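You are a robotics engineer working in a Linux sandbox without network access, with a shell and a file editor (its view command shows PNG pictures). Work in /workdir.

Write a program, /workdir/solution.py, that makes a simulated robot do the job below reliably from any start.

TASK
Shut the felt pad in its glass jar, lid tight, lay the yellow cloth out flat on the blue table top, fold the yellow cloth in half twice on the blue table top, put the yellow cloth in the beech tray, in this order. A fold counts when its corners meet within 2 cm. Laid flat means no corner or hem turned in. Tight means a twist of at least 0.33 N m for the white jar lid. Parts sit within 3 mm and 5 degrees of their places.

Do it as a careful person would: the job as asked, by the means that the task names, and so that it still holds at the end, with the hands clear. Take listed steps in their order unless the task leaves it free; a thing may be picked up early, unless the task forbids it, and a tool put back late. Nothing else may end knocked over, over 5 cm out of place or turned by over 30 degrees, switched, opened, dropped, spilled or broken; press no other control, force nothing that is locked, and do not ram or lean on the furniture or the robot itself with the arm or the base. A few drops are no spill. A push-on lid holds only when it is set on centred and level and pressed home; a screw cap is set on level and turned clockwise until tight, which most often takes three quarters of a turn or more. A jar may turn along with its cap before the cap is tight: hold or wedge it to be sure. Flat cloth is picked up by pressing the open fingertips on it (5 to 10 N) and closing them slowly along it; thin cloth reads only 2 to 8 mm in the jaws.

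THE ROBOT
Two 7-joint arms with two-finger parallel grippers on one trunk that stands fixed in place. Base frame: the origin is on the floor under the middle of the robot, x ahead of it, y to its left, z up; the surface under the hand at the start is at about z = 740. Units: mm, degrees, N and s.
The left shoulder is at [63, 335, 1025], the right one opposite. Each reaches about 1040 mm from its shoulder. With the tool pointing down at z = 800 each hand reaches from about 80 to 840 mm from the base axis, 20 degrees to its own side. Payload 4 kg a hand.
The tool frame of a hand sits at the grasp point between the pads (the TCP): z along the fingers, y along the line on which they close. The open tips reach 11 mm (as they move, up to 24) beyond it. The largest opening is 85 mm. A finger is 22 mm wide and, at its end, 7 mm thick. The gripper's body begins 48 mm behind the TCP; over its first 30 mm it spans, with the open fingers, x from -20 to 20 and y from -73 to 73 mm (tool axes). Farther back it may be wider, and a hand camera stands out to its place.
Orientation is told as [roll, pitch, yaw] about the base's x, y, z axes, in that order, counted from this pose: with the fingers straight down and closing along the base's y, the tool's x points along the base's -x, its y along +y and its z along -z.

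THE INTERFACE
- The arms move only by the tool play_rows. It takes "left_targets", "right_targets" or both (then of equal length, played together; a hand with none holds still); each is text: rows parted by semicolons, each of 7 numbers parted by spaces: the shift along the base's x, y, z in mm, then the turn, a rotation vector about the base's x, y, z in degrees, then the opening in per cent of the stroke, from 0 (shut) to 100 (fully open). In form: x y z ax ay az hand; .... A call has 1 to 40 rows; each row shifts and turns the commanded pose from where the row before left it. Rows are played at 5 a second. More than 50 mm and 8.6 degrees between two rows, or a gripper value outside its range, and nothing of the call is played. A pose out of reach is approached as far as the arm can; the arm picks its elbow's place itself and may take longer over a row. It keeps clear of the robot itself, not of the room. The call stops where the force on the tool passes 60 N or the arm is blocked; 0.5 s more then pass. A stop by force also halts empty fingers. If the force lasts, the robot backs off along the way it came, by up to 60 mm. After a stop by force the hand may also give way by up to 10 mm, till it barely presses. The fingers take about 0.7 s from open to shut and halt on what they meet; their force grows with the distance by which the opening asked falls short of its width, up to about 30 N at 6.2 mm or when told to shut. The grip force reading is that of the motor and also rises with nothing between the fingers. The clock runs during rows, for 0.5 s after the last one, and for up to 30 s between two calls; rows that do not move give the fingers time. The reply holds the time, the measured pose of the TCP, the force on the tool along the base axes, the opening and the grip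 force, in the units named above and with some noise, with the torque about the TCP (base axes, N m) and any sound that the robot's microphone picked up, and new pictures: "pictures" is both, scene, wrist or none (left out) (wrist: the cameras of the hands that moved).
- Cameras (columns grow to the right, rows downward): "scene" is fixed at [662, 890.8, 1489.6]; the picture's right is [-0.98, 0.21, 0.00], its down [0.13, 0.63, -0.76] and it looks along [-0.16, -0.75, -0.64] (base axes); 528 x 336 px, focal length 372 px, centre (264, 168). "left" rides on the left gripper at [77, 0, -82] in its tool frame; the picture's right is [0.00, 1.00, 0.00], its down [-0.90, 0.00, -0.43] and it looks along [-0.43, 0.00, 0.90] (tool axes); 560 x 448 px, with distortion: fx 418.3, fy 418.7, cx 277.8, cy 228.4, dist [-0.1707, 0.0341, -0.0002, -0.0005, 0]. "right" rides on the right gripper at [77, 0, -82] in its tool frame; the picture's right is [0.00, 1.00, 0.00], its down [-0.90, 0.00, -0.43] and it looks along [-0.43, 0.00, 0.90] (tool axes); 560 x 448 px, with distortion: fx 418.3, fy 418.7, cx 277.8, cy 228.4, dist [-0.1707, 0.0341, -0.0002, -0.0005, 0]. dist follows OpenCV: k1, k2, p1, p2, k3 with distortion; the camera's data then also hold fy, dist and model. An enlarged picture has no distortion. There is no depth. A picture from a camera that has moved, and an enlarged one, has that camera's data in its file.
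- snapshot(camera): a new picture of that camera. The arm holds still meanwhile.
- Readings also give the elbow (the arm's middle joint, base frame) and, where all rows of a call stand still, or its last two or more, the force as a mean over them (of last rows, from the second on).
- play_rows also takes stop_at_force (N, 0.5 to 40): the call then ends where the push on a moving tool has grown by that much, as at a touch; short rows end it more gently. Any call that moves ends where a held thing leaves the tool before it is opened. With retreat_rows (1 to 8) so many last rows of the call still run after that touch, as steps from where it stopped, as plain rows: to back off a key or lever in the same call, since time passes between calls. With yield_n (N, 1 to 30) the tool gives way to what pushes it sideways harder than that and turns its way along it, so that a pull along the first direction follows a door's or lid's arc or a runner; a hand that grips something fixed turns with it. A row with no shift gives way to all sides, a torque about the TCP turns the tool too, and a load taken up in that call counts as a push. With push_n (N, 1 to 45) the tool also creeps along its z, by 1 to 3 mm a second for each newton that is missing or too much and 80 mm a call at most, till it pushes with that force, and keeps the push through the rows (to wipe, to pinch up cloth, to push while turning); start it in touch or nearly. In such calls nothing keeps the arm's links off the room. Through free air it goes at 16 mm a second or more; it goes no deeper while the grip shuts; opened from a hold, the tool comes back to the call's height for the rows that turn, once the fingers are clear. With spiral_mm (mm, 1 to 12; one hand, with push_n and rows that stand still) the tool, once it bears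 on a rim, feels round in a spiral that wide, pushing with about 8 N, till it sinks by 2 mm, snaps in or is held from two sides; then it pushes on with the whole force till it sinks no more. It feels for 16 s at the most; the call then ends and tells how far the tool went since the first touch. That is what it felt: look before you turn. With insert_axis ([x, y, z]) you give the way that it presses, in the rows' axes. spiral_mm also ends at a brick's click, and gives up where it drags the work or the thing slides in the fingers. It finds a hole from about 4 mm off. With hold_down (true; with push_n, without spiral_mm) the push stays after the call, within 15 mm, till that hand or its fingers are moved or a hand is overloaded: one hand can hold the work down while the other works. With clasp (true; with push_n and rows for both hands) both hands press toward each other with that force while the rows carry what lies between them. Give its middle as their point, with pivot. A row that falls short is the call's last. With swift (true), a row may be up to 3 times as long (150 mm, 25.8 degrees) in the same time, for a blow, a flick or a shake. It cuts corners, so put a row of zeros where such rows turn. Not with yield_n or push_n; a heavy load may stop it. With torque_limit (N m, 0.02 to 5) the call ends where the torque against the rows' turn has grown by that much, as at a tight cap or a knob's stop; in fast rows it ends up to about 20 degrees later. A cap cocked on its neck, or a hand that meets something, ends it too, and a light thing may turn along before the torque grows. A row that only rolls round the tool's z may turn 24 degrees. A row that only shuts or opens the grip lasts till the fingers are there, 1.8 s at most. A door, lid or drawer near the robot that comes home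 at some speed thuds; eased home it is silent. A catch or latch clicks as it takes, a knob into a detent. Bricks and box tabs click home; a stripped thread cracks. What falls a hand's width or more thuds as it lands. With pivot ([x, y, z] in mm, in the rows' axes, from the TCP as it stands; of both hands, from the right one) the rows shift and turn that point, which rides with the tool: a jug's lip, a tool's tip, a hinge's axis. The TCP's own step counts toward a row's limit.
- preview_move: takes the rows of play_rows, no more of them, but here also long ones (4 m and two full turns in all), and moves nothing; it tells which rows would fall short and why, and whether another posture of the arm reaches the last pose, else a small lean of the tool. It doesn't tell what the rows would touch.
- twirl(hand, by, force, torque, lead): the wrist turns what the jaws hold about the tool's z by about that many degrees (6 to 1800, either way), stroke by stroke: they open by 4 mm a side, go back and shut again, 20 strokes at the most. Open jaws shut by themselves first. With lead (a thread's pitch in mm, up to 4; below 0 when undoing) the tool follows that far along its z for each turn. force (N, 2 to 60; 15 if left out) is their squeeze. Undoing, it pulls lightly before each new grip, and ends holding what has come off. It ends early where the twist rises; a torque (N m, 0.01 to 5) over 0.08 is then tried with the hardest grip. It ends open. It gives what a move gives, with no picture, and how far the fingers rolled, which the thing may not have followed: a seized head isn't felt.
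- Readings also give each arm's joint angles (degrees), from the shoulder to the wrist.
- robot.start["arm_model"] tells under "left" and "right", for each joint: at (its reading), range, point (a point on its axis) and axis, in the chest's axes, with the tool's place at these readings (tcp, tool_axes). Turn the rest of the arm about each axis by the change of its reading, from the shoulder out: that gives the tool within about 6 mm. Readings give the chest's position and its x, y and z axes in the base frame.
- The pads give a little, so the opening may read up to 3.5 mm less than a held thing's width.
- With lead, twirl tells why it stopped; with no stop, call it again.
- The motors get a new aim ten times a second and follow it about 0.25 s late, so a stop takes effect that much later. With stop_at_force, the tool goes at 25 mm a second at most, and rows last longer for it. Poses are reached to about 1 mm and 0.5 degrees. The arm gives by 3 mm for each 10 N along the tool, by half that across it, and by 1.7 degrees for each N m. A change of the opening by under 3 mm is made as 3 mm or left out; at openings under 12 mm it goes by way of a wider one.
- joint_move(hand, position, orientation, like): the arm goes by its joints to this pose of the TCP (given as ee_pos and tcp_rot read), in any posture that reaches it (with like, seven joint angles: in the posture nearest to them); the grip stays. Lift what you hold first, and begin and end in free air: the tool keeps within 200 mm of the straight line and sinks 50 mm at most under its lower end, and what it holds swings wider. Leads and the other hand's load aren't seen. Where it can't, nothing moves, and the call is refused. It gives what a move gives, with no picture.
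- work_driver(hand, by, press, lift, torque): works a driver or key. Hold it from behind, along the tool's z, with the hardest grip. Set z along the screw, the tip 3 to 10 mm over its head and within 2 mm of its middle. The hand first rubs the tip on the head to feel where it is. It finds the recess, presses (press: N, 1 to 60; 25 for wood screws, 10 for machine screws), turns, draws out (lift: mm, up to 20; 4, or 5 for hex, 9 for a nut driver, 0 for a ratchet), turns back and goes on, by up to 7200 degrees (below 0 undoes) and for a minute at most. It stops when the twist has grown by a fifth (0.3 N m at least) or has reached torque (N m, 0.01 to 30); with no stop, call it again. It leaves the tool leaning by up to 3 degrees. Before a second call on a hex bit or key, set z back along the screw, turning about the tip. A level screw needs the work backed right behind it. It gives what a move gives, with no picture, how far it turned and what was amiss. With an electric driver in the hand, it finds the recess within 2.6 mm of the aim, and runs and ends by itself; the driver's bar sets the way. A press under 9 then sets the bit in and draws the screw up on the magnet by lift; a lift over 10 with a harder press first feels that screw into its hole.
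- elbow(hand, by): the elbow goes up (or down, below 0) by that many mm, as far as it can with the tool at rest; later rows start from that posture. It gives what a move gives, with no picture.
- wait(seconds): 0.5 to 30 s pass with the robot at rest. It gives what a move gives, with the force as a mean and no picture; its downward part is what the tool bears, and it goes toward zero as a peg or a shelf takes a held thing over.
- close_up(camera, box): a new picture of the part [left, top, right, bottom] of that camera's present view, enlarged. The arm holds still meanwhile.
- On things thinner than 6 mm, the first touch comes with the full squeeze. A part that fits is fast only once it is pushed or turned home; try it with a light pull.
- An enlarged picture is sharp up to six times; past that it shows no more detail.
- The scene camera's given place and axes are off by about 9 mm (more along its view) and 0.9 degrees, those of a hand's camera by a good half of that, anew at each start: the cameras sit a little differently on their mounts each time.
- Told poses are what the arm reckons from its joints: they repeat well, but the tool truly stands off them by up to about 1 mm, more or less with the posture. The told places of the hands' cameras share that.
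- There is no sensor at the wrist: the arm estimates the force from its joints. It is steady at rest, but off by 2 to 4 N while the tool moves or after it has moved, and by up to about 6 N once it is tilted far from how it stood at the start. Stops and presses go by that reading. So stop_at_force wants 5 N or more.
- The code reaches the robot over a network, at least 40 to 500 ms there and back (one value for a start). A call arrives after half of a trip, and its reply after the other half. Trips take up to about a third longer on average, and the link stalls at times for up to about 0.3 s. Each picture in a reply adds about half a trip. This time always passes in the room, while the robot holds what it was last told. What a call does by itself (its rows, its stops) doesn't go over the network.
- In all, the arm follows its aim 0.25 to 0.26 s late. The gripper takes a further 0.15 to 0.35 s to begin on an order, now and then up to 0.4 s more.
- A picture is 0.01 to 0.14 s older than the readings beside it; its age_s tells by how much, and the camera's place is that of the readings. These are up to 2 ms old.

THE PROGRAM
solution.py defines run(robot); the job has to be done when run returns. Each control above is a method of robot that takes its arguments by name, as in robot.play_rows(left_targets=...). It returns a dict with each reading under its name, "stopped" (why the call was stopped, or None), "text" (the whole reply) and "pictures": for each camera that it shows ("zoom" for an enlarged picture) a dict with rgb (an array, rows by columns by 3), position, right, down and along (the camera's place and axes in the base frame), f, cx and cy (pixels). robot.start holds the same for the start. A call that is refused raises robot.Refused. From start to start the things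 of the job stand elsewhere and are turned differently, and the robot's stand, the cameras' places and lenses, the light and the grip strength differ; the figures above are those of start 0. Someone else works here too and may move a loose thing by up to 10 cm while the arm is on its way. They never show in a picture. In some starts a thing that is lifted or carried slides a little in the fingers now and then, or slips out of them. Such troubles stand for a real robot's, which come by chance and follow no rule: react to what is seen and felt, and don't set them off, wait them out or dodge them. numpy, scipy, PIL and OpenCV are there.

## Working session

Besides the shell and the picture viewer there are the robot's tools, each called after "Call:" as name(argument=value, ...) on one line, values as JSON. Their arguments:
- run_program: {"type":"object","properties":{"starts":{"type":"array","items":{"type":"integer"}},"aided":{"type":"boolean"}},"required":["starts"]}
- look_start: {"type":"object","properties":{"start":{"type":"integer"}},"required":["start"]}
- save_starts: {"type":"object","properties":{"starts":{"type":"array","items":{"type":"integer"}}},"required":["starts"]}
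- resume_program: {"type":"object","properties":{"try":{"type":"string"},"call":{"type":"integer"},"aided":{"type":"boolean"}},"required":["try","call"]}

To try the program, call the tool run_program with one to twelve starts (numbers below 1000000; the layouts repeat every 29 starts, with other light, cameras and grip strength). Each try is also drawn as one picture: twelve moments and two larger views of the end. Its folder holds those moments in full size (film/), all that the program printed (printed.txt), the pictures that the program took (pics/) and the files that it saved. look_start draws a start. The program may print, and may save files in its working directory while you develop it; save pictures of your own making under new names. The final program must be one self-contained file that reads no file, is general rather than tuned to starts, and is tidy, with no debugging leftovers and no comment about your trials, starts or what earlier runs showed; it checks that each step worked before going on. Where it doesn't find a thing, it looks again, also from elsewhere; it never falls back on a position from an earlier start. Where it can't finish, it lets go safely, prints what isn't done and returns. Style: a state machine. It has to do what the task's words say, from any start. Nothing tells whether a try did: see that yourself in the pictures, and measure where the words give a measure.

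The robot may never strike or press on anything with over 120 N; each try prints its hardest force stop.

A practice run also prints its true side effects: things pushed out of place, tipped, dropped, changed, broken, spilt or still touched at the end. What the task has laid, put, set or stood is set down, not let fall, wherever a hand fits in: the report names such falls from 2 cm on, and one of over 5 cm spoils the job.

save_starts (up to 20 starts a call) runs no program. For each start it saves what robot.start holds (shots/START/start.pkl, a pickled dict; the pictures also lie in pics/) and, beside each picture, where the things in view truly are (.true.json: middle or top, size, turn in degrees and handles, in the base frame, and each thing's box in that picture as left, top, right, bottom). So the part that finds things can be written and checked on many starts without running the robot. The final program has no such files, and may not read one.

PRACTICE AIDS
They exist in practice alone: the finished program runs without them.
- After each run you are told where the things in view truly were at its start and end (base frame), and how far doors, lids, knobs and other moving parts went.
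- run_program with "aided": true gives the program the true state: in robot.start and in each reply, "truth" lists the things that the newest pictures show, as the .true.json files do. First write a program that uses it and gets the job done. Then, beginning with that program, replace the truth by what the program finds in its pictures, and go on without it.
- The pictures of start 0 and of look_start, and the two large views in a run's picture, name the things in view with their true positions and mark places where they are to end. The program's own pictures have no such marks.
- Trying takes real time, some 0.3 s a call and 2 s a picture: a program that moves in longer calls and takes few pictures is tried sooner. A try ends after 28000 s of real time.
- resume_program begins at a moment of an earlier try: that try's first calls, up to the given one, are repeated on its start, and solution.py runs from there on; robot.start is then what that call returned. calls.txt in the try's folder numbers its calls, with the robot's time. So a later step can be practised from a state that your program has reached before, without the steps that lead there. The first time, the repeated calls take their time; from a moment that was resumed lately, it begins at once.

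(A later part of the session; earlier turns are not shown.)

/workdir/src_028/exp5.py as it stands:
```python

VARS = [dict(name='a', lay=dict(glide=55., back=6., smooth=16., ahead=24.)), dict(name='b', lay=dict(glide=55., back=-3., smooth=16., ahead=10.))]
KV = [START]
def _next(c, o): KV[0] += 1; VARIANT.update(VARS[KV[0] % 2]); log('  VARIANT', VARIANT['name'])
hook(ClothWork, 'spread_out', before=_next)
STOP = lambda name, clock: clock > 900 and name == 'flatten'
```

```bash
cd /workdir && tools/b.sh dev.py exp5.py && wc -l src/*.py solution.py && cat src/exp5.py && cat src/dev.py
```

```text
2105 solution.py
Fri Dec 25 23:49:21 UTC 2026
   412 src/a_base.py
   143 src/b_view.py
   115 src/c_shape.py
   350 src/d_plan.py
   139 src/dev.py
   195 src/e_cell.py
   105 src/exp1.py
    37 src/exp10.py
    98 src/exp2.py
    32 src/exp3.py
     6 src/exp4.py
    10 src/exp5.py
    19 src/exp6.py
    16 src/exp7.py
    24 src/exp8.py
    27 src/exp9.py
    32 src/explib.py
    55 src/explib4.py
   277 src/f_jar.py
   310 src/g_cloth.py
   154 src/h_job.py
     4 src/p.py
  2105 solution.py
  4665 total

STOP = lambda name, clock: clock > 900 and name == 'flatten'
_check = Job.check
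def _again(job):
    nxt = _check(job); log('  VERDICT', nxt)
    job.tries = dict.fromkeys(Job.TRIES, 0)
    return nxt or ('flatten' if SPY.clock < 700 else None)
Job.check = _again
if START % 2: VARIANT.update(name='B', lay=dict(glide=70.0, short=-4.0, back=16.0, smooth=14.0, ahead=16.0))
else: VARIANT.update(name='A')


# ================================================================ dev only
import os, time, json, pickle, sys, traceback
LOG = open('log.txt', 'w')
START = int(os.path.basename(os.getcwd()).split('start')[-1]) if 'start' in os.path.basename(os.getcwd()) else -1
np.set_printoptions(precision=1, suppress=True, linewidth=200)
def log(*a): print(*a, file=LOG, flush=True)
class Enough(BaseException): pass
class Spy:
    def __init__(s, robot):
        s._r = robot; s.start = robot.start; s.Refused = robot.Refused; s.n = 0; s.truth = {}; s.t0 = time.time(); s.clock = 0
        s._see(robot.start)
    def _see(s, r):
        for x in r.get('truth') or []: s.truth[x['name']] = x
    def __getattr__(s, name):
        def f(**k):
            s.n += 1
            who = '<'.join([fr.name for fr in traceback.extract_stack()[::-1] if fr.name not in ('f', 'w', 'call', 'play', 'go', 'can_play', '<genexpr>', '<listcomp>', '<dictcomp>')][:2])
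            opt = {a: b for a, b in k.items() if not a.endswith('_targets') and (a, b) != ('pictures', 'none') and a != 'insert_axis'}
            try: r = getattr(s._r, name)(**k)
            except s.Refused as e:
                log(f'[{s.n}] {name} {who} {opt} REFUSED {e}'); s.n -= 1; raise
            if name == 'preview_move':
                if 'fall short' in r['text']: log(f'[{s.n}] PREVIEW {who}', r['text'].replace('\n', ' | ').replace('hand would fall short', '').replace('; another posture of the arm reaches the last pose', '')[:230])
                return r
            s._see(r); s.clock = r.get('clock') or s.clock
            hands = [h for h in SIDES if h + '_targets' in k or k.get('hand') == h]
            n = max([k[h + '_targets'].count(';') + 1 for h in SIDES if h + '_targets' in k], default=0)
            o = f"[{s.n}] {r.get('clock')}s {name if name != 'play_rows' else str(n) + 'r'} {who} {opt if opt and name != 'joint_move' else ''}"
            if 'left_ee_pos' in r:
                for h in hands:
                    P = read_pose(r, h)
                    o += f" |{h[0]} {P.p} h{P.heading:.0f} l{P.lean.round().astype(int)} F{np.array(r[h+'_contact_force'])} Mz{r[h+'_moment'][2]} gap {r[h+'_finger_gap']}/{r[h+'_grasp_force']:.0f}"
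            extra = [l for l in r['text'].split('\n') if l.strip() and not l.startswith(('left_', 'right_', 'clock', 'chest', 'taken')) and 'joints allow' not in l]
            if extra and name not in ('snapshot', 'close_up'): o += '\n      ! ' + ' | '.join(extra)[:260]
            log(o)
            return r
        return f
SPY = None; REC = []; JOB = None
LIMIT = float(os.environ.get('LIMIT', 0)) or None
def tcloth():
    c = SPY.truth.get('yellow cloth')
    if not c: return None
    q = np.array(c['own_corners']); d = cdist(q, q)
    return f"open {c['lies_open']} top {c['top_z']} q {q.astype(int).tolist()} sides {[int(d[i, (i + 1) % 4]) for i in range(4)]} diag {int(d[0, 2])},{int(d[1, 3])}"
def tthing(n):
    t = SPY.truth.get(n)
    return t and f"{n[-3:]} {t['centre']} yaw {t['yaw']} tilt {t['tilt']}"
NAMES = {'jar': 'glass jar', 'pad': 'felt pad', 'lid': 'white jar lid', 'shut jar': 'white jar lid'}
def hook(owner, name, after=None, before=None):
    f = owner[name] if isinstance(owner, dict) else getattr(owner, name)
    def w(*a, **k):
        if before: before(*a, **k)
        r = f(*a, **k)
        if after: after(r, *a, **k)
        return r
    if isinstance(owner, dict): owner[name] = w
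    else: setattr(owner, name, w)
def rec(kind, **k):
    REC.append(dict(kind=kind, n=SPY.n, clock=SPY.clock, truth=dict(SPY.truth), **k)); pickle.dump(REC, open('rec.pkl', 'wb'))
def err(disc, xy):
    t = SPY.truth.get(NAMES[disc.name]); return t and (xy - np.array(t['centre'][:2]))
LAST = {}
def _view(r, cell, cam): LAST['view'] = dict(picture=r.picture, mount=cell.mounts[cam].copy(), cast=np.array(cell.casts[cam]), cam=cam)
def _look(o, cloth, *a):
    c = o.corners(); T = cloth.cell.top
    log(f'  LOOK share {o.share:.3f} whole {o.whole} flat {is_flat(o)} sides {sides_of(c).round()} miss {cloth.size and round(fold_miss(o, *cloth.size))} TRUE', tcloth())
    px = View(LAST['view']['picture'], LAST['view']['mount']).pixels(np.column_stack([o.points, np.full(len(o.points), TOP)]))
    box = np.clip([*px.min(0) - 25, *px.max(0) + 25], 0, [560, 448, 560, 448]).astype(int).tolist()
    zoom = SPY.close_up(camera=LAST['view']['cam'], box=box)['pictures']['zoom']
    rec('look', zoom=zoom, points=o.points, view=LAST['view'], top=(T.centre, T.u, T.half), trail=cloth.trail, size=cloth.size, crease=cloth.crease, tray=(cloth.cell.tray.centre, cloth.cell.tray.u))
def _pinch(cloth, p):
    T = cloth.cell.top; fold = not next(iter(p.carry.holds.values())).gather
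    log('  PLAN', f"fold {fold} span {p.carry.span:.0f}->{p.lay.span} cost {p.cost:.0f} turn {p.carry.turn:.0f} way {wrap(bearing(p.lane.way)-bearing(T.u)):.0f} edge {T.local(p.lane.edge).astype(int)}",
        ' '.join(f"{s[0]}{T.local(h.point).astype(int)} cl{wrap(bearing(h.closing)-bearing(T.u)):.0f} tilt{norm(h.lean):.0f}" for s, h in p.carry.holds.items()))
    rec('plan', holds={s: (h.point, h.closing) for s, h in p.carry.holds.items()}, edge=p.lane.edge, way=p.lane.way, fold=fold, span=p.lay.span, lay=(p.lay.glide, p.lay.back, p.lay.smooth), variant=VARIANT.get('name'), cost=p.cost, turn=p.carry.turn)
BASE = 0
def plain(x):
    import dataclasses
    if isinstance(x, Disc): return ('Disc', x.name)
    if dataclasses.is_dataclass(x): return ('DC', type(x).__name__, {f.name: plain(getattr(x, f.name)) for f in dataclasses.fields(x)})
    if isinstance(x, dict): return {plain(k): plain(v) for k, v in x.items()}
    return x
def fancy(x):
    if isinstance(x, tuple) and len(x) and isinstance(x[0], str) and x[0] == 'Disc': return {d.name: d for d in SHOWN}[x[1]]
    if isinstance(x, tuple) and len(x) and isinstance(x[0], str) and x[0] == 'DC': return globals()[x[1]](**fancy(x[2]))
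    if isinstance(x, dict): return {fancy(k): fancy(v) for k, v in x.items()}
    return x
STATES = {}
def save_state(job, name):
    import copy
    own = lambda o, skip: {k: v for k, v in vars(o).items() if k not in skip}
    STATES[SPY.n + BASE] = copy.deepcopy(plain(dict(state=name, cell=own(job.cell, ('arms',)), asked=job.cell.arms.asked, hand=job.jar and job.jar.hand,
                         cloth=own(job.cloth, ('cell', 'arms')), job=own(job, ('cell', 'cloth', 'jar')))))
    pickle.dump(STATES, open('states.pkl', 'wb'))
def load_state(robot, run, n):
    global BASE
    BASE = n; S = fancy(pickle.load(open(f'/workdir/runs/{run}/states.pkl', 'rb'))[n]); job = Job(robot)
    vars(job.cell).update(S['cell']); vars(job.cloth).update(S['cloth']); vars(job).update(S['job']); job.cell.arms.asked = S['asked']
    job.tries = dict.fromkeys(Job.TRIES, 0)
    if S['hand']: job.jar = JarWork(job.cell); job.jar.hand = S['hand']
    return job, S['state']
def _state(name):
    def before(job):
        log(f'STATE {name} n={SPY.n + BASE} t={SPY.clock} real={time.time() - SPY.t0:.0f}')
        save_state(job, name)
        if STOP(name, SPY.clock): raise Enough()
    return before
STOP = lambda name, clock: clock > 660
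for _n in Job.TRIES:
    if hasattr(Job, _n): hook(Job, _n, before=_state(_n))
hook(Cell, 'view', _view)
hook(Cell, 'search', lambda r, c, discs: log('  SEARCH', r, 'top', c.top.centre, f'{bearing(c.top.u):.1f}', c.top.half, 'tray', c.tray and (c.tray.centre, round(bearing(c.tray.u))), (SPY.truth.get('beech tray') or {}).get('centre'), (SPY.truth.get('beech tray') or {}).get('yaw'), {d.name: err(d, xy) for d, xy in c.places.items()}))
hook(globals(), 'find_disc', lambda r, v, d, t, near=None, within=130., least=1., tray=None: within < 30 and log(f'  DISC {d.name} within {within} score {r[1]:.2f} err', err(d, r[0])))
hook(Cell, 'spot', lambda r, c, d, *a: log(f'  SPOT {d.name} gone {r:.1f} err', err(d, c.places[d]), *[tthing(n) for n in ('glass jar', 'white jar lid') if d is SHUT_JAR]))
hook(Cell, 'calibrate', lambda r, c, side, known: log('  CAL', side, c.mounts[side][:3], np.array2string(c.mounts[side][3:], precision=2), 'err', err(JAR, c.places[JAR])))
hook(ClothWork, 'look', _look)
hook(ClothWork, 'lay_down', before=_pinch)
hook(globals(), 'routes_to_tow', lambda r, T, o, cr, f: log('  STOW', len(r), r and (list(r[0][0]), len(r[0][1]), 'turn', round(wrap(bearing(r[0][2]) - bearing(cr))))))
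hook(ClothWork, 'sweep', before=lambda c, cs, o: (log('  SWEEP', len(cs), [round(o.depth(x.point)) for x in cs]), rec('sweep', at=[x.point for x in cs])))
hook(ClothWork, 'stretch', lambda r, c, p: log(f'  STRETCH {p.carry.span:.0f} -> {p.carry.span * p.carry.spread:.0f}'))
def _follow(r, c, route, speed, pictures='none'):
    if PEEK and (c.size or not c.arms.asked): SPY.snapshot(camera='scene'); log('     now', tcloth())
PEEK = False
hook(ClothWork, 'follow', _follow)
_print = print
def print(*a, **k):
    _print(*a, **k)
    if 'file' not in k: _print('PRINT', *a, file=LOG, flush=True)
_run = run
def main(robot): _run(robot)
def run(robot):
    global SPY
    SPY = Spy(robot)
    try: main(SPY)
    except Enough: log('ENOUGH')
    except Exception: log(traceback.format_exc()); print('EXC')
    log('END', SPY.clock, f'real {time.time() - SPY.t0:.0f}')
```

```bash
cd /workdir && cat src/g_cloth.py
```

```text
# ---------------------------------------------------------------- the cloth

TENT, HOVER = 50.0, 11.0
PEEKAT = lambda cloth, tag: None
VARIANT = dict(outer=30.0, lay=dict(glide=55.0, short=10.0, back=6.0, smooth=14.0, ahead=6.0))


def is_flat(outline):
    """Whether the outline is that of the whole cloth, with no corner or hem turned in."""
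    corners = outline.corners()
    rim = [xy for k in range(4) for xy in np.linspace(corners[k - 1], corners[k], 9)]
    return bool(outline.whole and outline.share > 0.99 and np.abs(sides_of(corners) - np.tile(CLOTH, 2) - 1.5).max() < 10.0
                and min(outline.depth(xy) for xy in rim) > -7.0)


def fold_miss(outline, long, short):
    """Roughly by how much the corners of a folded cloth miss each other, told by how much larger its outline is than
    `long` by `short`, where `short` is the halved side."""
    sides = sides_of(outline.corners())
    return min(max(np.hypot(2.0 * max(0.0, sides[k + 1] - short), max(0.0, sides[[k, k - 2]].max() - long)),
                   np.hypot(2.0 * max(0.0, sides[k - 1] - short), 0.0), long - sides[[k, k - 2]].min(),
                   short - sides[[k + 1, k - 1]].min()) for k in (0, 1))


def dog_ears(outline):
    """The corners that are turned in, of a cloth that lies almost flat."""
    corners = outline.corners()
    ways = [unit(unit(corners[k - 1] - corners[k]) + unit(corners[k - 3] - corners[k])) for k in range(4)]
    return [Corner(xy, left_of(inward), inward, inset=0.0, exact=True) for xy, inward in zip(corners, ways)
            if outline.share > 0.9 and outline.depth(xy) < -5.5]


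def edge_corner(outline, index, sense, chord):
    along = unit(outline.way(index, sense) + chord)
    return Corner(outline.points[index], along, sense * left_of(along))


def tip_corner(outline, index):
    inward = turned(outline.way(index, 1), outline.angle(index) / 2)
    return Corner(outline.points[index], turned(inward, 45.0), turned(inward, -45.0), 45.0)


def spreading_choices(outline, table, trail):
    """Pairs of places to take a crumpled cloth by, with their worth and whether the cloth is slack between them.
    Best are the two ends of a whole edge, next a square corner and a point far along its edge, last any two tips.
    What trailed in the last lay hung free, so its corners are true ones, and single."""
    points, count = outline.points, len(outline.points)
    tips = [i for i in outline.tips() if table.margin(points[i]) > 0.0]
    square = {i: np.exp(-((outline.angle(i) - 90.0) / 22.0) ** 2) for i in tips}
    fresh = {i: np.clip(1.0 - ((points[i] - points) @ trail).max() / 220.0, 0.0, 1.0) if trail is not None else 0.0 for i in tips}
    for i, j in itertools.permutations(tips, 2):
        chord, arc = points[j] - points[i], outline.stretch(i, 1, 0.0, 2.0 * ((j - i) % count))
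        bow = np.abs((arc - points[i]) @ left_of(unit(chord))).max()
        if CLOTH[1] - 55.0 < norm(chord) < CLOTH[0] + 14.0 and bow < 45.0:
            worth = 2.4 + square[i] + square[j] + 0.7 * (fresh[i] + fresh[j]) - np.abs(CLOTH - 5.0 - norm(chord)).min() / 60.0 - bow / 50.0
            yield worth, [edge_corner(outline, i, 1, unit(chord)), edge_corner(outline, j, -1, -unit(chord))], False
    for i, sense in itertools.product(tips, (1, -1)):
        end = (i + sense * int(outline.straight(i, sense) / 2)) % count
        length = norm(points[end] - points[i])
        flap = np.radians(np.clip(2.0 * outline.angle(end) - 180.0, 1.0, 90.0))
        length = min(length, CLOTH[1]) - 15.0 - max(0.0, min((CLOTH.mean() - length) * np.cos(flap), HEM / np.tan(flap)))
        if length > 150.0 and outline.share < 0.8:
            far = (i + sense * int(length / 2)) % count
            chord = unit(points[far] - points[i])
            yield (square[i] * (0.8 + 1.5 * length / CLOTH[0] + fresh[i]),
                   [edge_corner(outline, i, sense, chord), edge_corner(outline, far, -sense, -chord)], False)
    for i, j in itertools.combinations(tips, 2):
        apart = norm(points[i] - points[j])
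        if 175.0 < apart < 400.0:
            worth = 0.3 + 0.3 * (square[i] + square[j]) + 0.4 * (square[i] * fresh[i] + square[j] * fresh[j])
            yield worth, [tip_corner(outline, i), tip_corner(outline, j)], True


class ClothWork:
    """Pinches the cloth up, lets it hang, and lays it down again: flat, folded, or in the tray."""

    def __init__(self, cell):
        self.cell, self.arms = cell, cell.arms
        self.chance = np.random.default_rng(1)
        self.trail = None
        self.shares = []
        self.size = self.crease = None
        self.expected = None

    def zone(self):
        """The free part of the top, between the jar at its left end and the tray."""
        cell, top = self.cell, self.cell.top
        left = max([-top.half[0] + 30.0] + [top.local(xy)[0] + 68.0 for disc, xy in cell.places.items() if disc is SHUT_JAR])
        right = top.local(cell.tray.corners)[:, 0].min() - 12.0
        left = min(left, right - 425.0)
        return Patch(top.point((left + right) / 2, 0.0), top.u, np.array([(right - left) / 2, top.half[1] - 22.0]))

    def look(self, level=TOP + 2.0):
        cell = self.cell
        near = next(xy for xy in (self.expected, cell.outline and cell.outline.middle, self.zone().centre) if xy is not None)
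        self.expected = None
        return cell.look_at_cloth(near, level)

    def rehearse(self, route):
        """Whether the robot itself finds that the hands can go from rest along this route, and back."""
        cell, top = self.cell, self.cell.top
        cell.retire()
        return self.arms.can_play({side: top.way(side, self.arms.pose(side), first.raised(70.0), PINCH)
                                   + [Step(poses[side]) for poses in route] + top.way(side, route[-1][side], top.rest(side))[:2]
                                   for side, first in route[0].items()})

    def pick(self, plans):
        """The first of the plans that passes its rehearsal, or None."""
        return next((plan for plan in itertools.islice(plans, 8)
                     if self.rehearse([plan.carry.holds, *plan.lift, *plan.run])), None)

    def plan(self, outline, corners, lay):
        return self.pick(plans_to_lay(self.cell.table(), self.zone(), outline, corners, lay))

    def set_on(self, poses, gap):
        """Takes the hands to just above these poses on the cloth."""
        if not self.cell.travel({side: pose.raised(70.0) for side, pose in poses.items()}, gap):
            raise Trouble("the hands can't get to the cloth")
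        self.arms.go({side: [Step(pose.raised(12.0), speed=150.0)] for side, pose in poses.items()}, tolerance=12.0)

    def press(self, holds):
        """Presses the open fingertips down on the cloth."""
        arms = self.arms
        free = {side: arms.force(side)[2] for side in holds}
        for rows in (9, 4, 4):
            arms.play({side: [Step(rows=rows)] for side in holds}, push_n=8.0, insert_axis=DOWN)
            if all(arms.force(side)[2] > min(6.5, free[side] + 5.5) for side in holds):
                break

    def pinch(self, holds):
        """Presses the open fingertips on the cloth and closes them along it. That gets only the upper one of two loose
        layers, so a hand at such an edge waits till the other has raised both into a tent, and then shuts on that."""
        arms = self.arms
        self.set_on(holds, PINCH)
        pressing = {side: hold for side, hold in holds.items() if not hold.loose}
        self.press(pressing)
        arms.play({side: [Step(hold.gathered(arms.pose(side), 14.0), 14.0, rows=6, ramp=True), Step(gap=0.0, rows=6)]
                   for side, hold in pressing.items()}, push_n=8.0, insert_axis=DOWN)
        arms.play({side: [Step(arms.pose(side).raised(5.0)), Step(rows=3)] for side in pressing})
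        PEEKAT(self, 'pinched')
        for side in holds.keys() - pressing.keys():
            other = OTHER[side]
            arms.play({other: [Step(arms.pose(other).raised(TENT), speed=60.0), Step(rows=2)],
                       side: [Step(holds[side].raised(HOVER), 60.0)]})
            PEEKAT(self, 'tent')
            arms.play({side: [Step(gap=20.0, rows=2, ramp=True), Step(gap=0.0, rows=4)]})
            PEEKAT(self, 'shut')
        if not self.holds_all(holds):
            self.release({side: -hold.closing for side, hold in holds.items()})
            raise Trouble("the fingers caught no cloth")

    def holds_all(self, holds):
        return all(self.arms.gap(side) > 1.2 for side in holds)

    def follow(self, route, speed, pictures="none"):
        """Goes along a route with the cloth; a hand that loses it on the way goes on all the same."""
        ways = {side: [Step(poses[side], speed=speed) for poses in route] for side in route[0]}
        if pictures != "none":
            ways = {side: way + [Step(rows=3)] for side, way in ways.items()}
        for _ in range(3):
            stopped = self.arms.play(ways, pictures=pictures)
            if not stopped:
                return
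            if "left the tool" not in stopped:
                break
            side = next(iter(ways))
            gaps = [norm(step.pose.p - self.arms.pose(side).p) for step in ways[side] if step.pose]
            ways = {side: way[int(np.argmin(gaps)):] for side, way in ways.items()}
        raise Trouble(stopped)

    def release(self, outward, opening=PINCH, strokes=()):
        """Opens the fingers on the top with the inner one still, so that the outer one strokes the hem out."""
        arms = self.arms
        arms.play({side: [Step(rows=4)] for side in outward}, push_n=4.0, insert_axis=DOWN)
        shrunk = tip_length(0.0) - tip_length(opening)
        arms.play({side: [Step(arms.pose(side).shifted(at(way * opening / 2, 0.0) + shrunk * arms.pose(side).axes[:, 2]),
                               opening, rows=6, ramp=True), Step(rows=2)] for side, way in outward.items()},
                  push_n=4.0, insert_axis=DOWN)
        for stroke in strokes:
            arms.play({side: [Step(arms.pose(side).shifted(at(shift, 0.0)), speed=30.0), Step(rows=1)] for side, shift in stroke.items()},
                      push_n=6.0, insert_axis=DOWN)
        arms.play({side: [Step(arms.pose(side).raised(70.0), speed=150.0)] for side in outward})

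    def stretch(self, plan):
        """Moves the hands apart till the cloth is taut between them; returns the way down for that span."""
        carry, lay, arms = plan.carry, plan.lay, self.arms
        height = TOP + lay.tail + 70.0
        wide = replace(carry, spread=lay.span / carry.span)
        out = np.diff([carry.points(plan.hub)["left"], wide.points(plan.hub)["left"]], axis=0)[0]
        leans = wide.poses(wide.points(plan.hub), height)
        self.follow([{side: leans[side].shifted(at(out * k, 0.0)) for side, k in zip(SIDES, (-1, 1))}], 200.0)
        arms.play({side: [Step(leans[side], speed=20.0)] for side in SIDES}, stop_at_force=5.0)
        tips = [arms.pose(side).p + arms.pose(side).axes @ carry.holds[side].tip for side in SIDES]
        carry.spread = (norm(tips[0] - tips[1]) - 4.0) / carry.span
        runs = (carry.run(replace(plan.lane, start=plan.lane.start + shift, edge=plan.lane.edge + shift), lay)
                for shift in np.outer([0.0, 1.0, -1.0], unit(out) * (lay.span - carry.span * carry.spread) / 2))
        run = next(filter(None, runs), None)
        if run is None:
            raise Trouble("the cloth can't be laid at this span")
        return run

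    def lay_down(self, plan):
        """Takes the cloth up and lays it out along the plan's lane."""
        carry, lane = plan.carry, plan.lane
        self.pinch(carry.holds)
        self.follow(plan.lift, 220.0)
        run = self.stretch(plan) if plan.lay.span > carry.span > 0.0 else plan.run
        self.follow(run[:1], 180.0)
        self.arms.call("wait", seconds=0.8)
        self.follow(run[1:-1], 160.0)
        self.follow(run[-1:], 60.0)
        middle = np.mean([pose.p[:2] for pose in run[-1].values()], axis=0)
        across = left_of(lane.way)
        strokes = [{side: lane.way * plan.lay.ahead + across * np.sign(across @ (pose.p[:2] - middle)) * plan.lay.smooth
                    for side, pose in run[-1].items()}] if plan.lay.smooth else []
        self.release({side: -turned(hold.closing, carry.turn) if hold.gather else lane.way for side, hold in carry.holds.items()},
                     PINCH, strokes)
        self.trail, self.expected = lane.way, lane.edge + lane.way * plan.lay.length / 2

    def sweep(self, corners, outline):
        """Opens the fingers on the cloth at each of the corners, so that the outer one strokes a dog-ear out."""
        for corner in corners:
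            for holds in sorted(pinches(self.cell.table(), [corner], outline, 1.0), key=cost_of):
                (side, hold), = holds.items()
                shut = hold.gathered(hold, 0.0)
                if self.rehearse([{side: shut}, {side: hold.shifted(at(-10.0 * hold.closing, 0.0))}]):
                    self.set_on({side: shut}, 0.0)
                    self.press(holds)
                    self.release({side: -hold.closing}, 70.0)
                    break

    def spread_out(self, outline):
        """One round of opening the cloth up. After rounds that gained nothing, it is shaken up by one tip."""
        table, zone, plans = self.cell.table(), self.zone(), []
        self.shares.append(outline.share)
        near_misses = sum(share > 0.85 for share in self.shares)
        stuck = near_misses > 8 or len(self.shares) > 3 and max(self.shares[-3:]) < min(self.shares[-4] + 0.04, 0.8)
        whim = 2.5 if near_misses > 3 and outline.share > 0.85 else 0.3
        choices = [(worth + self.chance.uniform(0.0, whim if worth > 2.6 else 0.3), corners, slack)
                   for worth, corners, slack in spreading_choices(outline, table, self.trail)]
        for worth, corners, slack in sorted([] if stuck else choices, key=lambda choice: -choice[0])[:14]:
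            if plans and (len(plans) > 2 or worth < max(plan[0] for plan in plans)):
                break
            apart = norm(corners[0].point - corners[1].point)
            whole = apart > CLOTH[1] - 28.0 and not slack
            length = CLOTH.sum() - min(CLOTH, key=lambda side: abs(side - apart)) if whole else CLOTH[0]
            if whole and outline.share > 0.7:
                corners = [replace(corner, outer=VARIANT["outer"]) for corner in corners]
            for span in (370.0, 290.0) if slack else (378.0, 0.0) if whole else (0.0,):
                lay = Lay(zone, length, min(max(apart, span) + 70.0 * (not whole), 390.0), HEM + corners[0].outer - 7.0,
                          span=span, fussy=0.3 if slack else 1.0, **(VARIANT["lay"] if whole else {}))
                plan = self.plan(outline, corners, lay)
                if plan:
                    plans.append((worth - plan.cost / 130.0, plan))
                    break
        if not plans:
            self.shares.clear()
            return self.drag(outline, self.chance.permutation(outline.tips()))
        self.lay_down(max(plans, key=lambda plan: plan[0])[1])

    def drag(self, outline, tips):
        """Lifts the cloth with one hand by the first of these tips that can be had, and lays it along the front."""
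        table, zone = self.cell.table(), self.zone()
        front = Patch(zone.point(0.0, -50.0), zone.u, zone.half - [0.0, 50.0])
        for index in tips:
            corners = [tip_corner(outline, index)]
            plan = table.margin(corners[0].point) > -25.0 and self.plan(outline, corners, Lay(front, CLOTH[0], 200.0, fussy=0.2))
            if plan:
                return self.lay_down(plan)
        raise Trouble("no part of the cloth can be pinched")

    def shove(self, outline):
        """Takes the tip of the heap that lies nearest to the small things over to the heap's far side."""
        cell = self.cell
        things = np.array(list(cell.places.values()))
        zone = self.zone()
        back = Patch(zone.point(zone.half[0] - 120.0, 60.0), zone.u, np.array([120.0, zone.half[1] - 60.0]))
        for index in sorted(outline.tips(), key=lambda i: cdist(outline.points[i:i + 1], things).min()):
            corners = [tip_corner(outline, index)]
            plan = self.plan(outline, corners, Lay(back, 200.0, 150.0, fussy=0.2))
            if plan:
                return self.lay_down(plan)
        raise Trouble("the cloth can't be got out of the way")

    def fold(self, outline, sides, crease, bias):
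        """Lifts the cloth by both ends of its middle line, so that the halves hang evenly, and lays it down so.
        The lower half takes the longer way round the fingers, so it is given `bias` more. Tells whether there was a way."""
        plans = [plans_to_fold(self.cell.table(), self.zone(), self.cell.tray, outline, k, crease) for k in sides]
        plan = self.pick(heapq.merge(*plans))
        if plan is None:
            return False
        upper = at(turned(-plan.lane.way, -plan.carry.turn), 0.0)
        plan.carry.holds = {side: hold.shifted(upper * bias) for side, hold in plan.carry.holds.items()}
        self.lay_down(plan)
        self.size, self.crease, self.trail = (plan.lay.width, plan.lay.length), plan.lane.way, None
        return True

    def tow(self, outline, tows_from):
        """Takes the folded cloth by its last crease and draws it along. Tells whether there was a way."""
        for holds, route, way in routes_to_tow(self.cell.table(), outline, self.crease, tows_from)[:6]:
            if self.rehearse([holds, *route]):
                self.pinch(holds)
                self.follow(route[:-1], 130.0)
                self.follow(route[-1:], 60.0)
                self.release(dict.fromkeys(holds, way), 34.0)
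                self.crease, self.expected = way, next(iter(route[-1].values())).p[:2] - 55.0 * way
                return True
        return False
```

```bash
cd /workdir && cat src/h_job.py
```

```text
# ---------------------------------------------------------------- the job

class Job:
    """The state machine. Each state does one step, checks it, and names the next state."""

    TRIES = {"begin": 3, "search": 8, "calibrate": 4, "stand_jar": 8, "free_things": 4, "pad": 8, "lid": 8, "tighten": 5,
             "park": 4, "flatten": 60, "second_fold": 8, "tug": 8, "stow": 6, "check": 8}

    def __init__(self, robot):
        self.cell = Cell(robot)
        self.cloth = ClothWork(self.cell)
        self.jar = None
        self.calibrated = []
        self.swept = False
        self.tries = dict.fromkeys(self.TRIES, 0)
        self.to_do = ["the pad is not in the jar", "the lid is not tight", "the cloth has not lain flat",
                      "the cloth is not folded twice", "the cloth is not in the tray"]

    def run(self, state="begin"):
        while state and self.tries[state] < self.TRIES[state]:
            self.tries[state] += 1
            try:
                state = getattr(self, state)()
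            except Trouble as trouble:
                print(f"{state}: {trouble}")
                self.make_safe()
                state = self.after_trouble(state)
        self.make_safe()
        print("Not done: " + "; ".join(self.to_do) if self.to_do else "The job is done.")

    def make_safe(self):
        try:
            self.cell.let_go()
        except Trouble as trouble:
            print(f"letting go: {trouble}")

    def after_trouble(self, state):
        if state in ("calibrate", "stand_jar", "free_things", "pad", "lid", "tighten", "park"):
            return "search"
        return state

    def done(self, text):
        if text in self.to_do:
            self.to_do.remove(text)

    def begin(self):
        self.cell.find_top()
        for side in sorted(SIDES, key=lambda side: -abs(self.cell.top.rest(side).heading)):
            self.cell.arms.swing(side, self.cell.top.rest(side))
        self.cell.find_top()
        return "search"

    def search(self):
        cell = self.cell
        shut = SHUT_JAR in cell.places
        if not cell.search((SHUT_JAR,) if shut else (JAR, PAD, LID)):
            if not cell.tray or not cell.outline or not cell.places:
                raise Trouble("not all the things show")
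            return "free_things"
        self.jar = self.jar or JarWork(cell)
        if shut:
            return "tighten" if "the lid is not tight" in self.to_do else "park"
        return "calibrate" if not self.calibrated else "stand_jar"

    def calibrate(self):
        side = OTHER[self.jar.hand] if self.calibrated else self.jar.hand
        self.cell.calibrate(side, known=bool(self.calibrated))
        self.calibrated.append(side)
        return "pad" if len(self.calibrated) == 2 else "stand_jar"

    def stand_jar(self):
        if not self.jar.stand_jar(JAR):
            return "free_things"
        return "pad" if len(self.calibrated) == 2 else "calibrate"

    def free_things(self):
        outline = self.cloth.look()
        self.cloth.shove(outline)
        return "search"

    def pad(self):
        if not self.jar.pad_is_in():
            if not self.jar.fetch(PAD):
                return "free_things"
            self.jar.put_pad_in()
            return "pad"
        self.done("the pad is not in the jar")
        del self.cell.places[PAD]
        return "lid"

    def lid(self):
        if not self.jar.fetch(LID):
            return "free_things"
        self.jar.screw_lid_on()
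        return "tighten"

    def tighten(self):
        if not self.jar.stand_jar(SHUT_JAR):
            return "free_things"
        if not self.jar.tighten(0.6 if self.tries["tighten"] < 3 else 0.48):
            return "tighten"
        self.done("the lid is not tight")
        return "park"

    def park(self):
        return "flatten" if self.jar.park() else "free_things"

    def flatten(self):
        outline = self.cloth.look()
        if is_flat(outline) and self.cell.top.margin(outline.points) > 0.0:
            self.done("the cloth has not lain flat")
            if self.cloth.fold(outline, (0, 1), None, bias=3.0):
                return "second_fold"
        elif dog_ears(outline) and not self.swept:
            self.swept = True
            self.cloth.sweep(dog_ears(outline), outline)
            return "flatten"
        self.swept = False
        self.cloth.spread_out(outline)
        return "flatten"

    def second_fold(self):
        outline = self.cloth.look(TOP + 4.0)
        if fold_miss(outline, *self.cloth.size) > 40.0 or not self.cloth.fold(outline, (0,), self.cloth.crease, bias=5.0):
            return "flatten"
        return "tug"

    def tug(self):
        outline = self.cloth.look(TOP + 7.0)
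        if fold_miss(outline, *self.cloth.size) > 40.0:
            return "flatten"
        self.cloth.tow(outline, tugs)
        return "stow"

    def stow(self):
        self.cell.look_at_tray()
        outline = self.cloth.look(TOP + 7.0)
        if fold_miss(outline, *self.cloth.size) > 40.0:
            return "flatten"
        return "check" if self.cloth.tow(outline, partial(tows, self.cell.top, self.cell.tray)) else "flatten"

    def check(self):
        outline = self.cloth.look(TRAY_FLOOR + 7.0)
        if self.cell.tray.margin(outline.points) < 2.0 or fold_miss(outline, *self.cloth.size) > 40.0:
            return "flatten"
        self.done("the cloth is not folded twice")
        self.done("the cloth is not in the tray")
        return None


def run(robot):
    Job(robot).run()
```

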